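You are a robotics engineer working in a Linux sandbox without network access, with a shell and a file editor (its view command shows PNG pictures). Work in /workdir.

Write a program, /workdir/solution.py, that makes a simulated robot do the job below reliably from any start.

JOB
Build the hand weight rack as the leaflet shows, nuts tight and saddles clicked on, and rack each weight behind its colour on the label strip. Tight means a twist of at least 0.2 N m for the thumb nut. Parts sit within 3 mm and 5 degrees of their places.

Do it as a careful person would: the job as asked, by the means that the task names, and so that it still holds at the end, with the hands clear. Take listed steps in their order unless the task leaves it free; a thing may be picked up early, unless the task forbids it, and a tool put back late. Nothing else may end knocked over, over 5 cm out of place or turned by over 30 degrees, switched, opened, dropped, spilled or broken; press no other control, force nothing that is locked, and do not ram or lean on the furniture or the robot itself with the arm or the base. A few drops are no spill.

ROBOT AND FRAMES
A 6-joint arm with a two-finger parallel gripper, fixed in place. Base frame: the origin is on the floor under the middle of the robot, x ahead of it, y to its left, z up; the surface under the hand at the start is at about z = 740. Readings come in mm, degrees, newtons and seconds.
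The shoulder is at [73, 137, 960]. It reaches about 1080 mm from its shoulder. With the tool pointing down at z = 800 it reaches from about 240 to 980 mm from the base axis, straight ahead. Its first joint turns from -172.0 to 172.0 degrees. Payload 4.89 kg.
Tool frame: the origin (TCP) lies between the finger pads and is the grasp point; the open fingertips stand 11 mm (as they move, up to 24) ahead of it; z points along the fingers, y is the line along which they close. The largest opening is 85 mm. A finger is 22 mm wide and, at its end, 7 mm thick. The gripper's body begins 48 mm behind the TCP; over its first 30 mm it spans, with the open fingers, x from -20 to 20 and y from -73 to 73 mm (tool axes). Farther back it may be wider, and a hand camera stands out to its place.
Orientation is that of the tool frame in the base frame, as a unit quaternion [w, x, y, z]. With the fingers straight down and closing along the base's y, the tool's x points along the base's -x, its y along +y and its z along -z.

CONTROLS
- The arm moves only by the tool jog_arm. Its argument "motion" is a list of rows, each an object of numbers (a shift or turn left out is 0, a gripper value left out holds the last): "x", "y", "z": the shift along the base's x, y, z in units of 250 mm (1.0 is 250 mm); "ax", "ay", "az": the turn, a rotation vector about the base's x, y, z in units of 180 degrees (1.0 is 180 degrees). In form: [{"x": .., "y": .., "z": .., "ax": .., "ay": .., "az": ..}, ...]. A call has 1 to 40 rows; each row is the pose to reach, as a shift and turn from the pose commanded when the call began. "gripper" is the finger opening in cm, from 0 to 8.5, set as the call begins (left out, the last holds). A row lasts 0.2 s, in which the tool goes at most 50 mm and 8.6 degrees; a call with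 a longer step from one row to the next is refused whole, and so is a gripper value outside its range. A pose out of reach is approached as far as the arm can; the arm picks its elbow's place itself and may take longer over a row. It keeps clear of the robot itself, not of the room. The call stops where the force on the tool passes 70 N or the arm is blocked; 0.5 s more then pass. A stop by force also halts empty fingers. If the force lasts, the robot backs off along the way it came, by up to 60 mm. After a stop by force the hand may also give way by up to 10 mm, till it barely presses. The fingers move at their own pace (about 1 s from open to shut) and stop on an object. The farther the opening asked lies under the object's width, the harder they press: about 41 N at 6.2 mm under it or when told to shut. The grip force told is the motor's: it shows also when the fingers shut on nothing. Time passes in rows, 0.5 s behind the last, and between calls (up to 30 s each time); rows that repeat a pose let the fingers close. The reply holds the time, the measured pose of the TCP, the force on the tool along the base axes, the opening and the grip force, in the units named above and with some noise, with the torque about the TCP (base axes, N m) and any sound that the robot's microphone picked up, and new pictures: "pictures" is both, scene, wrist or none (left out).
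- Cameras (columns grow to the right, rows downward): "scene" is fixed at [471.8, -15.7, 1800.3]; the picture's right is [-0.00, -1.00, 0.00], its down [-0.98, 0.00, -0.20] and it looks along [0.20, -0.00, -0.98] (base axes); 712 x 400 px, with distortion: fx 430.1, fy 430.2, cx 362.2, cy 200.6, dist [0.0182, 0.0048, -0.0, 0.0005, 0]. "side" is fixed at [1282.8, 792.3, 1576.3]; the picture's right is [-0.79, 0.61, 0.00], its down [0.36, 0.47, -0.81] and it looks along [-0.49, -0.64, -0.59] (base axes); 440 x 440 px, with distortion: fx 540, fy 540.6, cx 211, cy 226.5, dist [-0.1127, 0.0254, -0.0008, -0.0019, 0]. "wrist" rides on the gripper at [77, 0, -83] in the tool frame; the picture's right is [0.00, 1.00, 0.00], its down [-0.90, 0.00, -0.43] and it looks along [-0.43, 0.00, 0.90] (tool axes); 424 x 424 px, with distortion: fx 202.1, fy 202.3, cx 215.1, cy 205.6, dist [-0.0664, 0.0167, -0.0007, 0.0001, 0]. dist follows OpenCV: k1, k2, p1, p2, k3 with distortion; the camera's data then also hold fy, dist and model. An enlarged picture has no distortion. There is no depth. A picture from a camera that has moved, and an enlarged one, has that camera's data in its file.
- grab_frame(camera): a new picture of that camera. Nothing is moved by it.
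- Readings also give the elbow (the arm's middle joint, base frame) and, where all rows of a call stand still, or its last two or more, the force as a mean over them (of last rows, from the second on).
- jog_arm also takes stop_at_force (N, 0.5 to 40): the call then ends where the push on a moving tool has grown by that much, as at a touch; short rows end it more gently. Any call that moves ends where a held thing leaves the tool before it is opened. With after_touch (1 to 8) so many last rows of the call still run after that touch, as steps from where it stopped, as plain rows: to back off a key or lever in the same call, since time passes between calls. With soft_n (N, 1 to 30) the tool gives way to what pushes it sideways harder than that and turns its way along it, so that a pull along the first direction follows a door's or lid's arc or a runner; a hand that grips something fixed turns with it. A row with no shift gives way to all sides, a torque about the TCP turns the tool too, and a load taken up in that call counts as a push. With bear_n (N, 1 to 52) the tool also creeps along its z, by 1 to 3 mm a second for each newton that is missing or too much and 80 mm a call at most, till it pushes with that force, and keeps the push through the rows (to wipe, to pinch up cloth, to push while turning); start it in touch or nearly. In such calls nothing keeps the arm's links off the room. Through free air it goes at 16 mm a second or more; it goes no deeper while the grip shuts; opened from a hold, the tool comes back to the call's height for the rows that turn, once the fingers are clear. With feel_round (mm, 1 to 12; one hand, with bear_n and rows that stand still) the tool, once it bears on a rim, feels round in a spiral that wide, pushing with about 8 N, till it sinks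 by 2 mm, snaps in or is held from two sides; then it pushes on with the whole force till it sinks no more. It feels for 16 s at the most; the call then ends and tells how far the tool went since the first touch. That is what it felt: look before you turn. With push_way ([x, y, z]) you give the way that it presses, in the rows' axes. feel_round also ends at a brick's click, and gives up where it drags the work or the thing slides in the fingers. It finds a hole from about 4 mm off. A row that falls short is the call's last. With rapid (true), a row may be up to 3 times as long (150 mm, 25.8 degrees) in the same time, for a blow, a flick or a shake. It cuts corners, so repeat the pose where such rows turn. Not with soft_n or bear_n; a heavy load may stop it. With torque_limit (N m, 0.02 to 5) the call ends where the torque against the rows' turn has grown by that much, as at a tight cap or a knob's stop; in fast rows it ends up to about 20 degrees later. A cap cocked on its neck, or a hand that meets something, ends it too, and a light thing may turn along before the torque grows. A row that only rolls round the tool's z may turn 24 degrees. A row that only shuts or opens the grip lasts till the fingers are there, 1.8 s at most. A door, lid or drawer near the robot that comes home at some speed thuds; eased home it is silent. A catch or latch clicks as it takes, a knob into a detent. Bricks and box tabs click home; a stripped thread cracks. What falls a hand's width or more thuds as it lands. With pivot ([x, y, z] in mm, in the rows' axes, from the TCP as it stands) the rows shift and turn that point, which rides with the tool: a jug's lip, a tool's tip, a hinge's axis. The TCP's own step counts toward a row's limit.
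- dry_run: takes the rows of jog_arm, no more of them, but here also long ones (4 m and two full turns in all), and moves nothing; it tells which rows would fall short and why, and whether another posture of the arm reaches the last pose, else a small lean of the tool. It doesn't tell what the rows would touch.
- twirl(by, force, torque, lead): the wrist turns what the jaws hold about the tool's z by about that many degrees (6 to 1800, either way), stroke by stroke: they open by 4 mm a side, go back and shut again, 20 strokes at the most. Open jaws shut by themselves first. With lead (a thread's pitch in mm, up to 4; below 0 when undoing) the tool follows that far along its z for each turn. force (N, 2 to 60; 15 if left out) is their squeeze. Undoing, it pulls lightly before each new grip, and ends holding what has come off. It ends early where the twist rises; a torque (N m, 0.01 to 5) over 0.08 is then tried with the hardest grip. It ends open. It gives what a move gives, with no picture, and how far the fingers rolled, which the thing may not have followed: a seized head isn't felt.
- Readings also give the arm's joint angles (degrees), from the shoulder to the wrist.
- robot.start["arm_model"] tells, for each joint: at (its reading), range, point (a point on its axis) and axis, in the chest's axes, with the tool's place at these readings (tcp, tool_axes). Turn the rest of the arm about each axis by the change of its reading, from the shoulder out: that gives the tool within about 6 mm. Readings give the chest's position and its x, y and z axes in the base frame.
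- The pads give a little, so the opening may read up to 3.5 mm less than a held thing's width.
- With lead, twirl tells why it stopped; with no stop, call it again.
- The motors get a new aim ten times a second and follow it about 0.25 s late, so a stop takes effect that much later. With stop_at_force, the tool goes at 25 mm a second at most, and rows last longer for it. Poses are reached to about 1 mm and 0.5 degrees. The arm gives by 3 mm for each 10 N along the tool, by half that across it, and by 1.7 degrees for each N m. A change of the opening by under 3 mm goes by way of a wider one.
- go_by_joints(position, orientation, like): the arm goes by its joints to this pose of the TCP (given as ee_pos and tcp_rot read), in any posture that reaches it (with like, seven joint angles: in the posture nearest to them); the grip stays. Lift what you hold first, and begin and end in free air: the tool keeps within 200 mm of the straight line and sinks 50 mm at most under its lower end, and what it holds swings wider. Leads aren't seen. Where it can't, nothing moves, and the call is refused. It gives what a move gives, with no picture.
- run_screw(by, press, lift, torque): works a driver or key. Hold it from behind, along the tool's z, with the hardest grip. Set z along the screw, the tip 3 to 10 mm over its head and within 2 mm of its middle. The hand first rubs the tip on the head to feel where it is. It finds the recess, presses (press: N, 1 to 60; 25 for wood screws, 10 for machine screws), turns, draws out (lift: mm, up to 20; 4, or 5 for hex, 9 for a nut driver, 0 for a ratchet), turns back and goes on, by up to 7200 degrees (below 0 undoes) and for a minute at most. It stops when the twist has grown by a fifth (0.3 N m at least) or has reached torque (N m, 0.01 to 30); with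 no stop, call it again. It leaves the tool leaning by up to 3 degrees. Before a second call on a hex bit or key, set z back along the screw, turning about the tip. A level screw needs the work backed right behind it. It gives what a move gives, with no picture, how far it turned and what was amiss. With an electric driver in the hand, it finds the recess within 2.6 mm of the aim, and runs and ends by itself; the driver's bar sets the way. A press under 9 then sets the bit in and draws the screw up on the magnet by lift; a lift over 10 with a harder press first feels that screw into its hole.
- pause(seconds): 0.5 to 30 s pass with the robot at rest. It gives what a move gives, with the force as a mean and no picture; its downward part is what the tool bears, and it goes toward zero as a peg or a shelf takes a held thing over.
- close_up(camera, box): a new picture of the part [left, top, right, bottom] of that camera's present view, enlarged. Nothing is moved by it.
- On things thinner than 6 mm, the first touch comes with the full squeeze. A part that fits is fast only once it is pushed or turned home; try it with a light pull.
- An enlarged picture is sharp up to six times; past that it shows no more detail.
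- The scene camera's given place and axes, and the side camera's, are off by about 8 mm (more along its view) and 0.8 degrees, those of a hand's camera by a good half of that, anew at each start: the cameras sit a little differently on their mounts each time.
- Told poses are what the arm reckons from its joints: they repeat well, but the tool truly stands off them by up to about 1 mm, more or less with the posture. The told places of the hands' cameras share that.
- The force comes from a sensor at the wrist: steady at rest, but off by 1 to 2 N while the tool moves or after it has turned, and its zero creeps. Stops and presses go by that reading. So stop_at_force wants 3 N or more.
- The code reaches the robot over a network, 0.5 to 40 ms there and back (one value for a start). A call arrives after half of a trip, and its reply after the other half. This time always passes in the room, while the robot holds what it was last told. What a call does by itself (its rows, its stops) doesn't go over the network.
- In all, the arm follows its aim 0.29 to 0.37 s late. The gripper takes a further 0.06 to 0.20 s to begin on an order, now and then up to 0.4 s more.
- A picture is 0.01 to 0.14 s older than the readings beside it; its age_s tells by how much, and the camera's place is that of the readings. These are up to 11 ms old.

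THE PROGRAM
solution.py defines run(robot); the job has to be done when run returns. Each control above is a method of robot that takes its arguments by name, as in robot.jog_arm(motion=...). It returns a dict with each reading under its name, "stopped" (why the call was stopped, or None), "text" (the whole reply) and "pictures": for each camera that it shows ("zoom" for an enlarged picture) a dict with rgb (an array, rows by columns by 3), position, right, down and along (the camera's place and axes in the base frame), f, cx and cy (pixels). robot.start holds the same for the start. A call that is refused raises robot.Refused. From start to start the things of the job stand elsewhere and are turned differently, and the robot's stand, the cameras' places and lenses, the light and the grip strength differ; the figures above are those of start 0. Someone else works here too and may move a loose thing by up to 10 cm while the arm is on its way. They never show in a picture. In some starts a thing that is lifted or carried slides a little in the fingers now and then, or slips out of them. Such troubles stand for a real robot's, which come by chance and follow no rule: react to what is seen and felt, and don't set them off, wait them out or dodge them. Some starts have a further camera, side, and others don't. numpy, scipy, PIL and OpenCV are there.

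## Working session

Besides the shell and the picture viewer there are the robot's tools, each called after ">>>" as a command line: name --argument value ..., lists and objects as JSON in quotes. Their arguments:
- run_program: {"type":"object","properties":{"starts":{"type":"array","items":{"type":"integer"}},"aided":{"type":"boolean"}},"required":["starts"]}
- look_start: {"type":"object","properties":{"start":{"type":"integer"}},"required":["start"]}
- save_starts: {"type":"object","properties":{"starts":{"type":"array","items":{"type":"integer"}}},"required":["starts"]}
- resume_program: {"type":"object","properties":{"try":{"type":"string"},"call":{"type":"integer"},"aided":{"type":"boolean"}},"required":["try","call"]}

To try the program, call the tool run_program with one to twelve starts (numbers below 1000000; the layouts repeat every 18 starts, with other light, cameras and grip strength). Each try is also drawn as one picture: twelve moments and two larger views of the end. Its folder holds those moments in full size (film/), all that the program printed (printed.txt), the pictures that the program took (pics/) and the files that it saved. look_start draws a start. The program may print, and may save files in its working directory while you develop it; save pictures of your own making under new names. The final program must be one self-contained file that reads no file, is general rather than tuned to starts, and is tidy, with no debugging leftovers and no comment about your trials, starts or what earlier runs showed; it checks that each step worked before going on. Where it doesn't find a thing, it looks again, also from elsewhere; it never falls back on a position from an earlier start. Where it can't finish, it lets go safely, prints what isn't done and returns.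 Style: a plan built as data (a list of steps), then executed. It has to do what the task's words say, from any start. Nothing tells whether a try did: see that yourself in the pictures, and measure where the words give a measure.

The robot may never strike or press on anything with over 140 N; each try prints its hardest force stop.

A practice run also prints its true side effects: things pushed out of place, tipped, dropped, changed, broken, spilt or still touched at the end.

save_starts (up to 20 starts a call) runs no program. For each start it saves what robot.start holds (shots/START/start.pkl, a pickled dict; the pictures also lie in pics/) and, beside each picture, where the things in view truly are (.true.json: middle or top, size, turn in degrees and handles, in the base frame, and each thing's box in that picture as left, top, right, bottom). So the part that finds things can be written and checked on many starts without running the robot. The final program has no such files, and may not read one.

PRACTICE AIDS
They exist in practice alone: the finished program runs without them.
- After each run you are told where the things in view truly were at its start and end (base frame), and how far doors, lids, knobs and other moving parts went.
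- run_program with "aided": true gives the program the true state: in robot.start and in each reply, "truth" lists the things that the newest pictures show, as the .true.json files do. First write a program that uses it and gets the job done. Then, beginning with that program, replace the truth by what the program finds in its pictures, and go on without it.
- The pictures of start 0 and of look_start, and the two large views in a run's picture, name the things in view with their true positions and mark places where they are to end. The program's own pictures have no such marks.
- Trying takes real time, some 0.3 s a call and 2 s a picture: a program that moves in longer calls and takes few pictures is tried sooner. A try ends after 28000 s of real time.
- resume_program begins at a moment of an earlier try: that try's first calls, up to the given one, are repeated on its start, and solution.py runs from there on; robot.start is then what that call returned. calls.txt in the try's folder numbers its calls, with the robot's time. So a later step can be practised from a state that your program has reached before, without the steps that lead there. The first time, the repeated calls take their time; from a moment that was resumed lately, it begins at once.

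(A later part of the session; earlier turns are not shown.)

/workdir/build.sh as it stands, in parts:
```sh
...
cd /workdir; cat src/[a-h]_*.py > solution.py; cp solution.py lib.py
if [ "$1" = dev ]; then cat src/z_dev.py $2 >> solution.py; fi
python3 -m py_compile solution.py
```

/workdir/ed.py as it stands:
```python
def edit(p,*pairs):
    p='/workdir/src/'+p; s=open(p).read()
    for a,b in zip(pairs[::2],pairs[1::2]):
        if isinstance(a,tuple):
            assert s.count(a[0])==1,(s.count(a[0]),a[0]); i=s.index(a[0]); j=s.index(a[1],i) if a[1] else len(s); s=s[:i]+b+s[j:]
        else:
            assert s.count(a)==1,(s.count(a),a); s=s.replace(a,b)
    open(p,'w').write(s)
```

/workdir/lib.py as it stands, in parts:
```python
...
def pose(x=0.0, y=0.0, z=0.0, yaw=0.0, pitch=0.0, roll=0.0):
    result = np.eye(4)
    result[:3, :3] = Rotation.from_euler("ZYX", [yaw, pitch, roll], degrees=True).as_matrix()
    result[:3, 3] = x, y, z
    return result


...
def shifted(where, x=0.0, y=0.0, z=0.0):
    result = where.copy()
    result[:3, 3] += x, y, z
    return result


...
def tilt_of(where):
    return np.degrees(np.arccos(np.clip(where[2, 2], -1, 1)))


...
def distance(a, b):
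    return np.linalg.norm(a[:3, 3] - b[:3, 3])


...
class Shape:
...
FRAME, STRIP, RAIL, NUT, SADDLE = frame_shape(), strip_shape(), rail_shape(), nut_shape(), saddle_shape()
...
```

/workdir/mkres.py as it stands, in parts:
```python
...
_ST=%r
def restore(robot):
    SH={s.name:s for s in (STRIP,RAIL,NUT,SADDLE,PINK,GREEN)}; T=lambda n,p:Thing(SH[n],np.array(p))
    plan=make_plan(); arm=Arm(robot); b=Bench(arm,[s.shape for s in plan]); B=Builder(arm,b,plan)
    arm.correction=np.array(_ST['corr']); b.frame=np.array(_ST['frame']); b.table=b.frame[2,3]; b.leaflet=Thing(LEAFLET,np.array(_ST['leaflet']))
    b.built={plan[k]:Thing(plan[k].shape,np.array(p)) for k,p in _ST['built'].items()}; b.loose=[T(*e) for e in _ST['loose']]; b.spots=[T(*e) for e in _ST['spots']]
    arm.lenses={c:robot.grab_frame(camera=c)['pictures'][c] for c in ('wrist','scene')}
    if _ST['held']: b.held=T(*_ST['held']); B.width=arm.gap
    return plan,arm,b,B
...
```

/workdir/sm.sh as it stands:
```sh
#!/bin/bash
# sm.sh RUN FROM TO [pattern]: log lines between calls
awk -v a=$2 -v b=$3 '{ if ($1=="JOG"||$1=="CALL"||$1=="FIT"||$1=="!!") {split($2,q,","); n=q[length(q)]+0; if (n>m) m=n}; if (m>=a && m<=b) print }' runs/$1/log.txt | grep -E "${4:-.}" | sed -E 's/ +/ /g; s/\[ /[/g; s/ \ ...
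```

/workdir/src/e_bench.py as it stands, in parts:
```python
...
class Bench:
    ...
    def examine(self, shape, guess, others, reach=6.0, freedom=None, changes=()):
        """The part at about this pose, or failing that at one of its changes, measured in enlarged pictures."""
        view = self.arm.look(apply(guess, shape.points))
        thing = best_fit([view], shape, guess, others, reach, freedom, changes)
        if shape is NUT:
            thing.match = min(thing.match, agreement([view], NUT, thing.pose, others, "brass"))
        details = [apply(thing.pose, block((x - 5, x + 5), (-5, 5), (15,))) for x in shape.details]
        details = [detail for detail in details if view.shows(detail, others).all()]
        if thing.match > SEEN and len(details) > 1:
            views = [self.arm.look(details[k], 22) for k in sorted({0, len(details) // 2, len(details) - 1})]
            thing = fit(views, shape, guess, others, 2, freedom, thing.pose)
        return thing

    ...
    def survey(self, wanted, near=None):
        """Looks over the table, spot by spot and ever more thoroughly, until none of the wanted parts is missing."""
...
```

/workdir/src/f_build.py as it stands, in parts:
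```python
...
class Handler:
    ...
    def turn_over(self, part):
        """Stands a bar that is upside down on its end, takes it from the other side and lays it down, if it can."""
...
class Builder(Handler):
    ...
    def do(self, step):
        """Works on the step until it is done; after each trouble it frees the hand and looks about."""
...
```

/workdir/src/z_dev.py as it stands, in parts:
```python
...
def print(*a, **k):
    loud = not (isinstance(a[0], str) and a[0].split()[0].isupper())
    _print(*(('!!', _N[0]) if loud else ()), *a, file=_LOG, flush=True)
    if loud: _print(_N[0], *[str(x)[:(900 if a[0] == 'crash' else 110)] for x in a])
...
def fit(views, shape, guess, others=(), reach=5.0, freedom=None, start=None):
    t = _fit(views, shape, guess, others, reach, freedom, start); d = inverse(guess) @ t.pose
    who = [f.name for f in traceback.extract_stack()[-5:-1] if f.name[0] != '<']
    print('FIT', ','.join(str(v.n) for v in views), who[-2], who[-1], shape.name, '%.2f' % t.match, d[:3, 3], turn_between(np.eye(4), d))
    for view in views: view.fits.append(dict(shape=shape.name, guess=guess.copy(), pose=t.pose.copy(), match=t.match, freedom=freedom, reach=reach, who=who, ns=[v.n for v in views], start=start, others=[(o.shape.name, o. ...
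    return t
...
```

View /workdir/v/a.png

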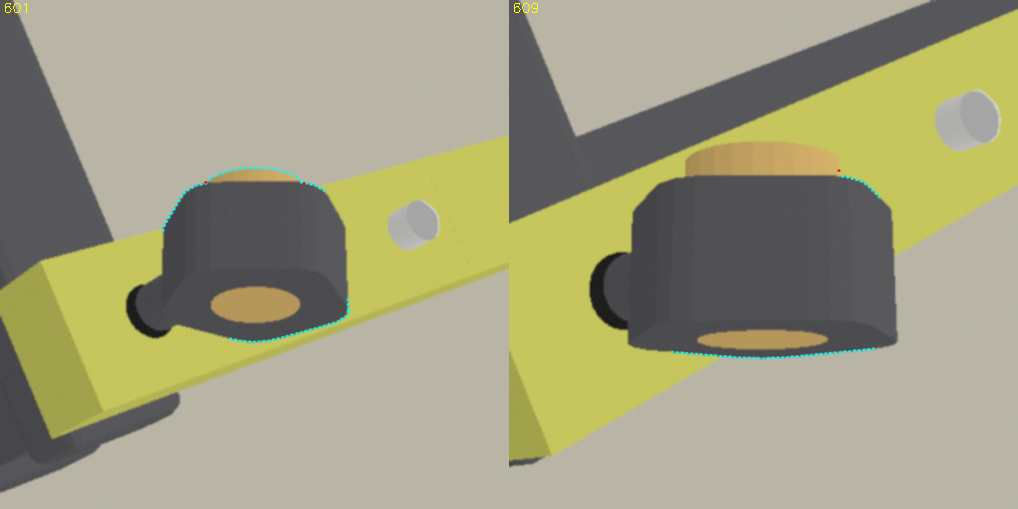

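```bash
cd /workdir; export OMP_NUM_THREADS=1; python3 - <<'E'
from ed import edit
edit('e_bench.py','        if shape is NUT:\n            thing.match','        if shape is NUT and tilt_of(guess) < 30:\n            thing.match')
edit('z_dev.py',"[-5:-1] if f.name[0] != '<']","[-9:-1] if f.name[0] != '<' and f.name not in ('best', 'best_fit', 'g')]","    print('FIT',","    if start is None or reach == 2: print('FIT',")
E
python3 mkres.py 014_start182 309; cat > x4.py <<'E'

def _run(robot):
    plan,arm,b,B=restore(robot); P=np.array(_ST['last'])
    b.survey([STRIP],P[:3,3]); B.do(plan[0])
    r=max((p for p in b.loose if p.shape is RAIL),key=lambda p:distance(p.pose,b.frame))
    sw=B.swing; flat=Shape('rail',RAIL.pieces[:4],180)
    B.swing=lambda s,l,g: sw(flat,l,g) if l[2,2]<0 else [shifted(e,z=max(0,7-k)) for k,e in enumerate(sw(flat,l,g))]
    r.pose=r.pose@pose(z=16,roll=180); _print(B.turn_over(r)); B.swing=sw
    B.do(plan[1])
_LIMIT[0]=1200
E
./build.sh dev "res.py x4.py"
```

```text
(no output)
```

>>> resume_program --try "014_start182" --call 309

```text
start 182: the program ran to its end; ended at 986 s after 262 calls; force stops 0; side effects: hw strip on the floor; picture: runs/017_start182/film.png
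truly, at the start (base frame, mm): hand weight rack frame middle [800.0, -203.0, 780.0], turned -138.0 degrees; rack rail middle [670.0, -127.0, 751.0], turned -135.0 degrees; rack rail middle [617.0, -81.0, 751.0], turned -131.0 degrees; label strip middle [577.0, -29.0, 747.0], turned -133.0 degrees; vinyl hand weight middle [981.0, 70.0, 761.0], turned -35.0 degrees; vinyl hand weight middle [853.0, 246.0, 761.0], turned -45.0 degrees; vinyl hand weight middle [1062.0, 8.0, 764.0], turned -52.0 degrees; vinyl hand weight middle [946.0, 185.0, 764.0], turned -46.0 degrees; thumb nut middle [760.0, 86.0, 749.0], turned 31.0 degrees; rack saddle middle [449.0, -245.0, 754.0], turned -130.0 degrees; rack saddle middle [492.0, -287.0, 754.0], turned -139.0 degrees; rack saddle middle [545.0, -341.0, 754.0], turned -127.0 degrees; rack saddle middle [653.0, -447.0, 754.0], turned -146.0 degrees; thumb nut middle [826.0, 62.0, 749.0], turned -124.0 degrees; rack saddle middle [356.0, -295.0, 754.0], turned -119.0 degrees; rack saddle middle [404.0, -212.0, 754.0], turned -125.0 degrees
truly, at the end (base frame, mm): hand weight rack frame middle [800.0, -203.0, 780.0], turned -138.0 degrees; rack rail middle [670.0, -127.0, 751.0], turned -135.0 degrees; rack rail middle [617.0, -82.0, 751.0], turned -131.0 degrees; label strip middle [496.0, 40.0, 7.0], turned -134.0 degrees; vinyl hand weight middle [981.0, 70.0, 761.0], turned -35.0 degrees; vinyl hand weight middle [853.0, 246.0, 761.0], turned -45.0 degrees; vinyl hand weight middle [1062.0, 8.0, 764.0], turned -52.0 degrees; vinyl hand weight middle [946.0, 185.0, 764.0], turned -46.0 degrees; thumb nut middle [760.0, 86.0, 749.0], turned 31.0 degrees; rack saddle middle [449.0, -245.0, 754.0], turned -130.0 degrees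; rack saddle middle [492.0, -287.0, 754.0], turned -139.0 degrees; rack saddle middle [545.0, -341.0, 754.0], turned -127.0 degrees; rack saddle middle [653.0, -447.0, 754.0], turned -146.0 degrees; thumb nut middle [826.0, 62.0, 749.0], turned -124.0 degrees; rack saddle middle [356.0, -295.0, 754.0], turned -119.0 degrees; rack saddle middle [404.0, -212.0, 754.0], turned -125.0 degrees
110 label strip: the label strip has slipped
240 label strip: no label strip is to be seen
262 crash 729, in _djog
    p0 = self.pose; r = _jog(self, poses, **o)
                        ~~~~^^^^^^^^^^^^^^^^^^
  File "solution.py", line 804, in jog
    return self.note(self.robot.jog_arm(motion=motion, **options))
                     ~~~~~~~~~~~~~~~~~~^^^^^^^^^^^^^^^^^^^^^^^^^^
  File "solution.py", line 1717, in call
    if time.time() - _T0 > _LIMIT[0]: raise RuntimeError('dev time limit')
                                      ^^^^^^^^^^^^^^^^^^^^^^^^^^^^^^^^^^^^
RuntimeError: dev time limit
```

```bash
cd /workdir; export OMP_NUM_THREADS=1; W=135 ./sm.sh 017_start182 0 112 "JOG|IDENT|DRAG|TURN|!!|LAYOUT" | grep -vE "look_|settle" | sed 's/err .* gap/gap/'; grep -h heard runs/017_start182/log.txt | cut -c1-30,200-
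```

```text
IDENT label strip [14, 16, 18, 20] 0.74 [604.03 -52.89 746.85] up [0 0 -1.]
DRAG label strip [-26.8 24.04 0.] 0.0 33.07665869688958 1.5805142472518696
JOG 25 rearrange drag grip [951 -38 930.] y43 t0 by [0 0 0.] gap 0.0 F [0.3, -0.1, -0.5]
JOG 26 travel move follow [603 -52 860.] y48 t0 by [-346.9 -15.23 -69.59] gap 0.0 F [0.6, -0.3
JOG 27 travel move follow [605 -53 829.] y48 t0 by [0.7 -0.63 -31.89] gap 0.0 F [0.1, -0.2, 0.0]
JOG 28 rearrange drag feel [604 -53 783.] y48 t0 by [-0.8 0.37 -45.49] gap 0.0 F [0.6, -0.1, 
JOG 29 rearrange drag feel [604 -53 778.] y48 t0 by [-0.1 0.47 -10.79] gap 0.0 F [-0.3, -0.4, 0.8
JOG 30 g rearrange drag [579 -30 778.] y48 t0 by [-26.8 24.04 0.] gap 0.0 F [3.7, -2.5, 12.9]
JOG 31 drag move follow [577 -29 778.] y48 t0 by [0 0 6.] gap 0.0 F [0.4, -0.8, 0.0]
JOG 32 drag move follow [580 -31 784.] y48 t1 by [2.3 -1.7 6.1] gap 0.0 F [-0.5, -0.2, -0.7]
JOG 33 drag move follow [578 -30 854.] y48 t1 by [-0.51 0.48 70.] gap 0.0 F [-0.5, -0.2, -0.9]
JOG 34 rise move follow [578 -30 930.] y48 t1 by [0 0 75.72] gap 0.0 F [-0.5, -0.3, -0.8]
IDENT label strip [46, 48, 50, 52] 0.96 [577.47 -29.45 746.85] up [0 0 -1.]
TURNOVER label strip [-136.48 0 -14.02] 39.99999999999999
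JOG 53 travel move follow [715 112 841.] y46 t40 by [91.17 309.75 -146.81] gap 0.0 F [-3.2, -0.
JOG 54 turn_over reach_round grip [715 112 841.] y46 t40 by [0 0 0.] gap 32.0 F [-3.5, -0.5, -1.2]
JOG 55 reach_round move follow [698 97 814.] y46 t40 by [-15.73 -15.06 -26.93] gap 32.0 F [-3.2
JOG 56 turn_over reach_round feel [683 81 785.] y46 t40 by [-15.65 -17.02 -27.74] gap 32.0 F [
JOG 60 turn_over reach_round feel [672 68 768.] y46 t40 by [-10.87 -10.56 -17.59] gap 32.0 F [-0.
JOG 62 turn_over clasp grip [672 69 768.] y46 t40 by [0 0 0.] gap 24.1 F [-0.2, 0.1, 0.1]
JOG 63 rearrange turn_over follow [467 -144 1023.] y46 t50 by [-204.54 -213.2 255.27] gap 24.1 
JOG 64 turn_over lower feel [467 -144 1022.] y46 t50 by [0 0 -4.2] gap 24.1 F [-0.1, 0.0, 0.6]
JOG 65 turn_over release grip [467 -144 1022.] y46 t50 by [0 0 0.] gap 35.3 F [-0.4, -0.3, 0.2]
JOG 66 release move follow [430 -183 1067.] y46 t50 by [-37.11 -38.6 45.09] gap 35.3 F [-0.1, -0.2, -0.1
JOG 67 travel move follow [430 -183 1075.] y46 t50 by [0 0 8.] gap 35.3 F [-0.5, -0.3, -0.3]
JOG 68 travel move follow [547 -61 1083.] y-134 t50 by [116.86 121.73 7.74] gap 35.3 F [-10.5, 5
JOG 69 turn_over reach_round grip [547 -61 1083.] y-134 t50 by [0 0 0.] gap 40.3 F [-10.3, 5.3, 0.1]
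JOG 70 reach_round move follow [528 -80 1059.] y-134 t50 by [-18.93 -19.29 -23.06] gap 40.3 F 
JOG 71 turn_over reach_round feel [509 -101 1037.] y-134 t50 by [-18.95 -20.26 -22.42] gap 40.3 F
JOG 73 turn_over reach_round feel [496 -114 1021.] y-134 t50 by [-12.8 -13.21 -15.73] gap 40.3 
JOG 76 turn_over clasp grip [496 -114 1021.] y-134 t50 by [0 0 0.] gap 24.1 F [0.3, -0.7, -0.4]
JOG 77 turn_over move follow [496 -114 1026.] y-134 t50 by [0.1 0.09 5.17] gap 24.1 F [0.1, -0.
JOG 78 turn_over move follow [457 -155 1027.] y46 t50 by [-38.64 -40.49 0.47] gap 24.1 F [9.5, 
JOG 79 rearrange turn_over follow [671 68 785.] y46 t38 by [214.15 222.21 -242.39] gap 24.1 F [
JOG 80 rearrange turn_over feel [672 68 770.] y46 t40 by [0.73 0.84 -16.89] gap 24.1 F [-1.7, -
JOG 81 turn_over release grip [672 68 770.] y46 t40 by [0 0 0.] gap 35.3 F [-0.1, 0.3, 0.1]
JOG 82 release move follow [703 101 822.] y46 t40 by [30.91 32.2 53.92] gap 35.3 F [-0.2, -0.5,
JOG 83 rise move follow [703 101 930.] y46 t40 by [0 0 107.9] gap 35.3 F [-0.2, 0.0, -0.6]
JOG 90 travel move follow [577 -30 862.] y46 t0 by [0.52 -0.17 -217.29] gap 35.3 F [2.9, 0.9,
JOG 91 fetch take grip [577 -30 862.] y46 t0 by [0 0 0.] gap 54.4 F [3.0, 0.6, 1.5]
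JOG 96 take reach_round grip [578 -30 862.] y46 t0 by [0 0 0.] gap 40.3 F [3.0, 0.7, 1.6]
JOG 97 reach_round move follow [578 -30 826.] y46 t0 by [0.29 0.15 -35.1] gap 40.3 F [2.8, 0.3, 
JOG 98 take reach_round feel [578 -30 783.] y46 t0 by [0.19 0.06 -43.4] gap 40.3 F [0.4, 0.3, -
JOG 102 take reach_round feel [578 -28 767.] y46 t0 by [-0.01 0.06 -16.3] gap 40.3 F [-0.1, -0.2,
JOG 105 pick_up clasp grip [578 -30 767.] y46 t0 by [0 0 0.] gap 24.1 F [0.1, 0.1, 0.5]
JOG 109 take pick_up feel [578 -30 786.] y46 t0 by [0 0 20.] gap 24.1 F [-0.1, 0.1, -1.7]
JOG 110 travel move follow [578 -31 844.] y46 t0 by [0 0 56.51] gap 0.0 F [-0.1, 0.3, -0.4]
!! 110 label strip: the label strip has slipped
JOG 111 g free_hand grip [578 -31 844.] y46 t0 by [0 0 0.] gap 24.1 F [-0.2, 0.3, -0.6]
JOG 112 free_hand move follow [578 -30 890.] y46 t0 by [-0.14 -0.09 46.18] gap 24.1 F [-0.3, 0.2, -0.7]
CALL 111 jog_arm {'gripper': 2
```

View /workdir/runs/017_start182/film.png

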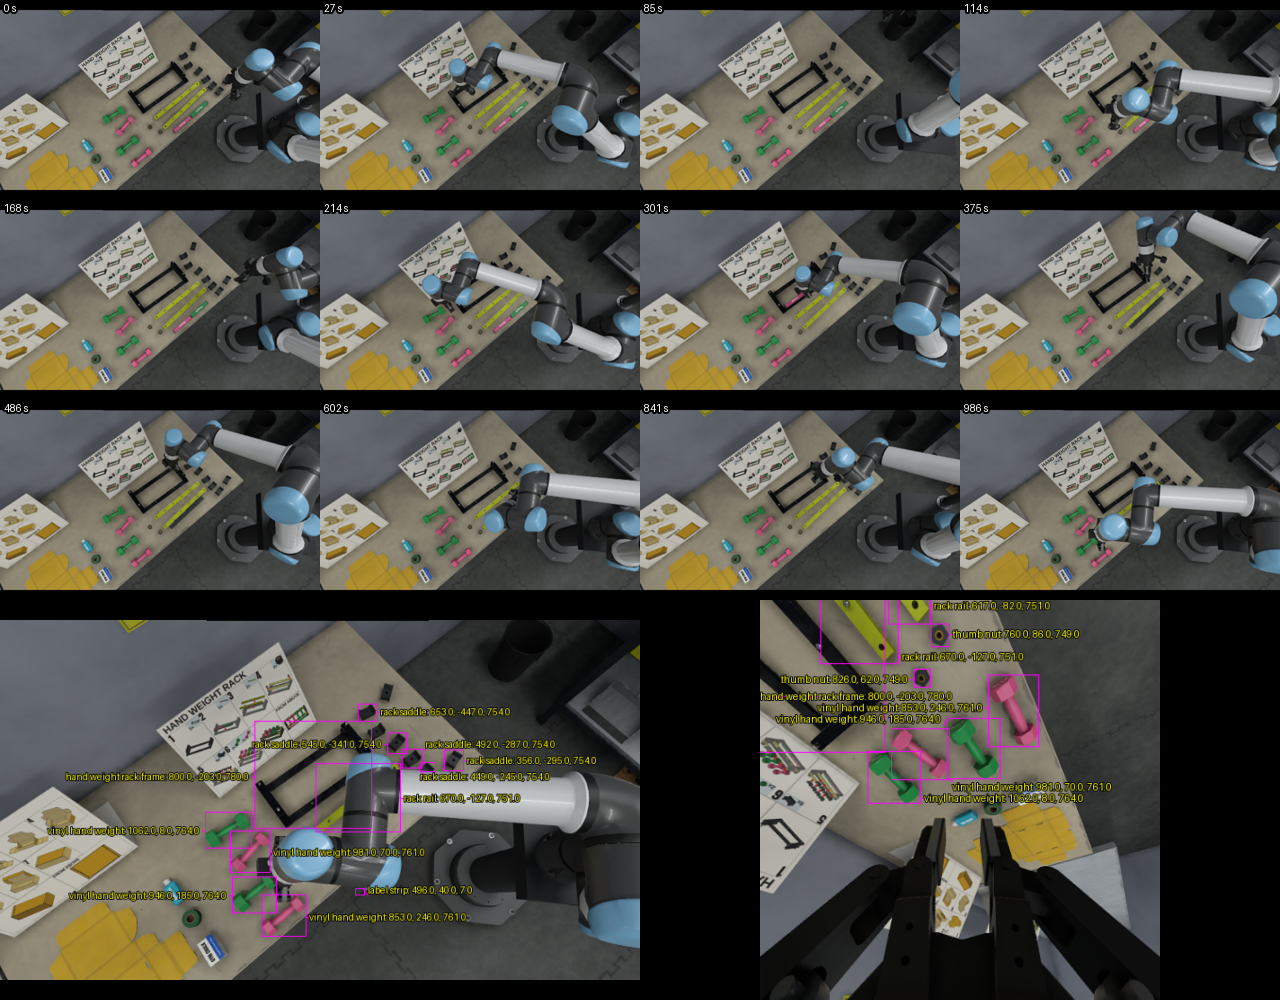

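```bash
cd /workdir && cp -r src src_v4 && wc -l src/* && cat src/a_geometry.py src/b_shapes.py
```

```text
  117 src/a_geometry.py
  224 src/b_shapes.py
  389 src/c_vision.py
  137 src/d_arm.py
  298 src/e_bench.py
  537 src/f_build.py
   67 src/z_dev.py
 1769 total
"""Builds the hand weight rack and racks the weights.

Every part is found by laying a model of its outline over pictures of the wrist
camera, which is first calibrated on the rack's frame. The job itself is the list
that make_plan() returns; run() works it off step by step. Units are mm, degrees
and newtons, and poses are 4 x 4 matrices in the base frame unless said otherwise.
"""
from contextlib import suppress
from dataclasses import dataclass
from functools import lru_cache
from itertools import product, takewhile

import cv2
import numpy as np
from scipy.ndimage import gaussian_filter1d, map_coordinates
from scipy.spatial import ConvexHull
from scipy.spatial.transform import Rotation


class Trouble(Exception):
    """Something did not go as planned."""


class OutOfReach(Trouble):
    """The arm cannot get to a pose."""


class Missing(Trouble):
    """A part is not to be found."""


# ------------------------------------------------------------------ poses and boxes

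def pose(x=0.0, y=0.0, z=0.0, yaw=0.0, pitch=0.0, roll=0.0):
    result = np.eye(4)
    result[:3, :3] = Rotation.from_euler("ZYX", [yaw, pitch, roll], degrees=True).as_matrix()
    result[:3, 3] = x, y, z
    return result


def twist(change):
    """The pose for three shifts and a rotation vector in radians."""
    result = np.eye(4)
    result[:3, :3] = Rotation.from_rotvec(change[3:]).as_matrix()
    result[:3, 3] = change[:3]
    return result


inverse = np.linalg.inv


def apply(where, points):
    return np.asarray(points, float) @ where[:3, :3].T + where[:3, 3]


def shifted(where, x=0.0, y=0.0, z=0.0):
    result = where.copy()
    result[:3, 3] += x, y, z
    return result


def at_height(where, z):
    return shifted(where, z=z - where[2, 3])


def yaw_of(where):
    return np.degrees(np.arctan2(where[1, 0] - where[0, 1], where[0, 0] + where[1, 1]))


def bearing_of(vector):
    return np.degrees(np.arctan2(vector[1], vector[0]))


def tilt_of(where):
    return np.degrees(np.arccos(np.clip(where[2, 2], -1, 1)))


def wrap(angle, period=360.0):
    return (angle + period / 2) % period - period / 2


def distance(a, b):
    return np.linalg.norm(a[:3, 3] - b[:3, 3])


def level_distance(a, b):
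    return np.linalg.norm(a[:2, 3] - b[:2, 3])


def turn_between(a, b):
    """The rotation vector, in base axes, that turns a into b."""
    return Rotation.from_matrix(b[:3, :3] @ a[:3, :3].T).as_rotvec(degrees=True)


def angle_between(a, b):
    return np.linalg.norm(turn_between(a, b))


def box_distance(points, where, boxes):
    """The signed distance of each point from the nearest of some boxes."""
    over = np.abs(apply(inverse(where), points)[:, None] - boxes.mean(1)) - np.ptp(boxes, axis=1) / 2
    return (np.linalg.norm(np.maximum(over, 0), axis=2) + np.minimum(over.max(2), 0)).min(1)


def ray_entry(origin, points, where, boxes):
    """Where the rays to the points first enter a box: 0 is the origin, 1 the point."""
    back = inverse(where)
    start = apply(back, origin)
    rays = apply(back, points) - start + 1e-9
    entry = np.full(len(points), np.inf)
    for low, high in boxes:
        a, b = (low - start) / rays, (high - start) / rays
        enters, leaves = np.minimum(a, b).max(1), np.maximum(a, b).min(1)
        entry = np.where((enters < leaves) & (enters > 0), np.minimum(entry, enters), entry)
    return entry


# ------------------------------------------------------------------ the parts
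# A part's origin lies in the middle of its underside, with x along its length.

SIDE_X = 172.0                  # the frame's studs and pins, and the rails' holes
RAIL_Y = (-35.0, 69.0)          # front rail and back rail
STRIP_Y = -71.0
PEG_X = (-108.0, -36.0, 36.0, 108.0)
BAR_TOP = 17.5                  # carries the label strip
BEAM_TOP = 50.0                 # carries the rails
STUD_TOP = 80.0
RAIL_HEIGHT = 16.0
SKIRT = 7.0                     # how far a saddle reaches down the sides of its rail
SADDLE_FLOOR = 15.0
THREAD_PITCH = 1.25

BAR_SLIDES = tuple(pose(x) for x in range(-35, 36, 7) if x)
BAR_RESTS = ((0, 45), (0, -45), (0, 180))       # from a lower edge a bar settles on its underside

SOLID, ON_TOP, BENEATH = 0, 1, -1


@dataclass
class Piece:
    """A convex solid, or else a mark that lies on an upper or a lower face."""
    points: np.ndarray
    colour: str
    kind: int = SOLID
    crisp: float = np.inf       # how far below its top its edges can be measured while it is upright


@dataclass(eq=False)
class Shape:
    name: str
    pieces: list
    symmetry: float             # the turn about z after which it looks the same
    clues: tuple = ()           # the colours that it is searched by
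    details: tuple = ()         # where along a long part a closer look pays
    lookalikes: tuple = ()      # changes of its pose that leave most of its outline in place
    rests: tuple = ()           # pitch and roll at which it can be set down on the way to being upright

    def __post_init__(self):
        solids = [piece for piece in self.pieces if piece.kind == SOLID]
        self.colour = solids[0].colour
        self.points = np.vstack([piece.points for piece in solids])
        self.boxes = np.array([[piece.points.min(0), piece.points.max(0)] for piece in solids])
        self.cloud = cloud(self.boxes)
        self.size = np.ptp(self.points, axis=0)
        self.middle = np.array([0, 0, self.size[2] / 2])
        self.faces = [np.unique(ConvexHull(piece.points).equations.round(6), axis=0) for piece in solids]
        self.turns = [pose(yaw=yaw) for yaw in np.arange(0, 360, self.symmetry)]

    def depth(self, points):
        """How deep points lie inside the part."""
        return -np.min([(points @ faces[:, :3].T + faces[:, 3]).max(1) for faces in self.faces], axis=0)

    def resting(self, pitch, roll):
        """Its pose when it is tipped like this, touching the plane z = 0 with its middle over the origin."""
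        tipped = pose(pitch=pitch, roll=roll)
        return shifted(tipped, *-apply(tipped, self.middle)[:2], -apply(tipped, self.points)[:, 2].min())

    def settled(self, where, table):
        """The pose with a face flat on the table, if it is that nearly."""
        normals = ConvexHull(self.points).equations[:, :3] @ where[:3, :3].T
        flat = where.copy()
        flat[:3, :3] = twist(np.r_[0, 0, 0, np.cross(normals[normals[:, 2].argmin()], (0, 0, -1))])[:3, :3] @ flat[:3, :3]
        flat = shifted(flat, *(apply(where, self.middle) - apply(flat, self.middle)))
        flat = shifted(flat, z=table - apply(flat, self.points)[:, 2].min())
        return flat if np.abs(apply(flat, self.points) - apply(where, self.points)).max() < 3 else where


@dataclass(eq=False)
class Thing:
    shape: Shape
    pose: np.ndarray
    match: float = 0.0          # the share of its outline that the last picture confirmed

    @property
    def middle(self):
        return apply(self.pose, self.shape.middle)

    @property
    def cloud(self):
        return apply(self.pose, self.shape.cloud)


def block(xs, ys, zs):
    return np.array(list(product(xs, ys, zs)), float)


def cloud(boxes):
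    """Points spread through some boxes."""
    return np.vstack([block(*np.linspace(*box, 4).T) for box in boxes])


def rounded_block(xs, ys, zs, radius):
    ways = np.array([way for way in product((0, 1), repeat=3) if any(way)], float)
    ways /= np.linalg.norm(ways, axis=1, keepdims=True)
    signs = block((-1, 1), (-1, 1), (-1, 1))
    return np.vstack([corner + sign * radius * (ways - 1) for corner, sign in zip(block(xs, ys, zs), signs)])


def bar(half_length, ys, zs):
    """A long block in four lengths, so that some of it may lie behind the camera."""
    cuts = np.linspace(-half_length, half_length, 5)
    return [block(xs, ys, zs) for xs in zip(cuts, cuts[1:])]


def ring(x, y, z, radius, corners=24):
    angles = np.arange(corners) * 2 * np.pi / corners
    return np.c_[x + radius * np.cos(angles), y + radius * np.sin(angles), np.full(corners, z)]


def pin(x, y, bottom, top):
    return np.vstack([ring(x, y, bottom, 4), ring(x, y, top - 1.2, 4), ring(x, y, top, 2.8)])


def frame_shape():
    beams = bar(160, (-82.7, -59.3), (3, 17.3)) + bar(160, (47.3, 70.7), (3, 17.3))
    fittings, pins = [], []
    for side in (-1, 1):
        x = side * SIDE_X
        beams += [rounded_block((x - 14, x + 14), (-84.7, 84.7), (3, 22), 2.5),
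                  rounded_block((x - 12.7, x + 12.7), (-50.7, 84.7), (35, BEAM_TOP), 2.5)]
        fittings += [block((x - 12, x + 12), (y - 12, y + 12), (0, 3)) for y in (-71, 71)]
        fittings += [block((x - 11, x + 11), (y - 12, y + 12), (22, 35)) for y in RAIL_Y]
        pins += [(x, y, BEAM_TOP, top) for y, top in zip(RAIL_Y[::side], (68, STUD_TOP))]
        pins.append((side * 72, STRIP_Y, BAR_TOP, 28))
    pieces = [Piece(points, "dark", crisp=3) for points in beams]
    pieces += [Piece(points, "dark", crisp=0) for points in fittings + [pin(*each) for each in pins]]
    pieces += [Piece(pin(x, y, top - 1.2, top), "metal", ON_TOP) for x, y, _, top in pins]
    return Shape("frame", pieces, 360, ("dark",))


def strip_shape():
    labels = [Piece(block(xs, (-10.65, 10.65), (14.3,)), colour, ON_TOP)
              for xs, colour in (((-140.3, -3.9), "pink"), ((3.9, 140.3), "green"))]
    body = [Piece(points, "dark", crisp=0) for points in bar(145, (-12, 12), (0, 14))]
    body += [Piece(ring(x, 0, 0, 4.6), "hole", BENEATH) for x in (-72, 72)]
    return Shape("label strip", body + labels, 360, ("pink", "green"), (-135, -72, 0, 72, 135), BAR_SLIDES, BAR_RESTS)


def rail_shape():
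    pieces = [Piece(points, "yellow") for points in bar(188, (-12.5, 12.5), (0, RAIL_HEIGHT))]
    pieces += [Piece(ring(x, 0, RAIL_HEIGHT, 4.6), "hole", ON_TOP) for x in (-SIDE_X, SIDE_X)]
    pieces += [Piece(ring(x, 0, 0, 4.6), "hole", BENEATH) for x in (-SIDE_X, SIDE_X)]
    pieces += [Piece(pin(x, 0, RAIL_HEIGHT, 23), "any", crisp=0) for x in PEG_X]
    pieces += [Piece(pin(x, 0, 21.4, 22.6), "grey", ON_TOP) for x in PEG_X]
    return Shape("rail", pieces, 180, ("yellow",), (-SIDE_X, *PEG_X, SIDE_X), BAR_SLIDES, BAR_RESTS)


def nut_shape():
    radius = 13 + np.cos(5 * np.arange(40) * 2 * np.pi / 40)
    pieces = [Piece(np.vstack([ring(0, 0, z, radius, 40) for z in (4.6, 18)]), "dark"),
              Piece(np.vstack([ring(0, 0, z, 8) for z in (0, 4.6)]), "brass", crisp=0),
              Piece(ring(0, 0, 18, 6.45), "brass", ON_TOP), Piece(ring(0, 0, 0, 8), "any", BENEATH)]
    return Shape("thumb nut", pieces, 72, ("dark",), lookalikes=(pose(yaw=-24), pose(yaw=24)), rests=((-90, 0),))


def saddle_shape():
    across = (-16.5, 16.5)
    pieces = [Piece(block((-26, 26), across, (SKIRT, SADDLE_FLOOR)), "dark"),
              Piece(ring(0, 0, SADDLE_FLOOR, 4.6), "hole", ON_TOP), Piece(ring(0, 0, SKIRT, 4.6), "any", BENEATH),
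              Piece(block((-15, 15), across, (SADDLE_FLOOR,)), "any", ON_TOP)]
    for side in (-1, 1):
        wing_top = block((side * 22.35, side * 25.9), across, (27.7,))
        wing_foot = block((side * 15, side * 26), across, (SADDLE_FLOOR,))
        pieces += [Piece(block((-26, 26), (side * 13.2, side * 16.5), (0, SKIRT)), "dark"),
                   Piece(np.vstack([wing_foot, wing_top]), "dark"), Piece(wing_top, "any", ON_TOP)]
    return Shape("saddle", pieces, 180, ("dark",), rests=((90, 0), (0, 90)))


def weight_shape(colour, half_length, half_handle, radius):
    def turned(corners, *sections):
        points = np.vstack([ring(0, 0, x, r, corners) for x, r in sections])
        return Piece(points[:, [2, 0, 1]] + [0, 0, radius * np.sqrt(0.75)], colour)

    pieces = [turned(24, (-half_handle, 10.5), (0, 12), (half_handle, 10.5))]
    for side in (-1, 1):
        pieces.append(turned(6, (side * half_handle, radius - 2.2), (side * (half_handle + 2.2), radius),
                             (side * (half_length - 2.2), radius), (side * half_length, radius - 2.2)))
    return Shape(colour + " weight", pieces, 180, (colour,))


FRAME, STRIP, RAIL, NUT, SADDLE = frame_shape(), strip_shape(), rail_shape(), nut_shape(), saddle_shape()
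BARS = STRIP, RAIL
WEIGHTS = PINK, GREEN = weight_shape("pink", 64.7, 39.3, 24.3), weight_shape("green", 67.2, 36.9, 27.7)

# The leaflet leans back on a stand somewhere behind the frame.
LEAFLET = Shape("leaflet", [Piece(points, "any", crisp=3) for ys in ((0, 150), (150, 297))
                            for points in bar(210, ys, (-40, 0))], 360)
LEAFLET_LEAN = pose(z=4.3, roll=60.3)


# ------------------------------------------------------------------ the hand
# The hand's pose is the tool's, turned half round its y axis: z points from the
# fingertips to the wrist, and x the way that the camera leans.

TOOL_TO_HAND = pose(pitch=180)
CAMERA_MOUNT = pose(-77.0, 0, 83.3, pitch=-25.47) @ pose(yaw=90, roll=180)


def fingertip(gap):
    """How far the fingertips stand ahead of the TCP at this opening."""
    return np.sqrt(57.15 ** 2 - (gap / 2 - 5.5) ** 2) - 32.7


def hand_boxes(gap):
    """Boxes round the fingers, the gripper's body and, last, the camera."""
    tip, half = -fingertip(gap), gap / 2
    finger = np.array([[(-11, half, tip), (11, half + 7.5, tip + 38)],
                       [(-14, half + 7, tip + 30), (14, half + 32, tip + 50)],
                       [(-19, half, tip + 38), (19, half + 16, tip + 60)],
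                       [(-14, half + 7, tip + 48), (14, min(half + 46, 73), 78)]])
    mirrored = np.sort(finger * [1, -1, 1], axis=1)
    body = [[(-20, -45, 48), (20, 45, 78)], [(-38, -66, 78), (38, 66, 100)], [(-40, -40, 100), (40, 40, 190)],
            [(30, -20, 66), (54, 20, 120)], [(-100, -15, 76), (-62, 15, 120)]]
    return np.vstack([finger, mirrored, body])


@lru_cache
def hand_cloud(gap):
    return cloud(hand_boxes(gap))
```

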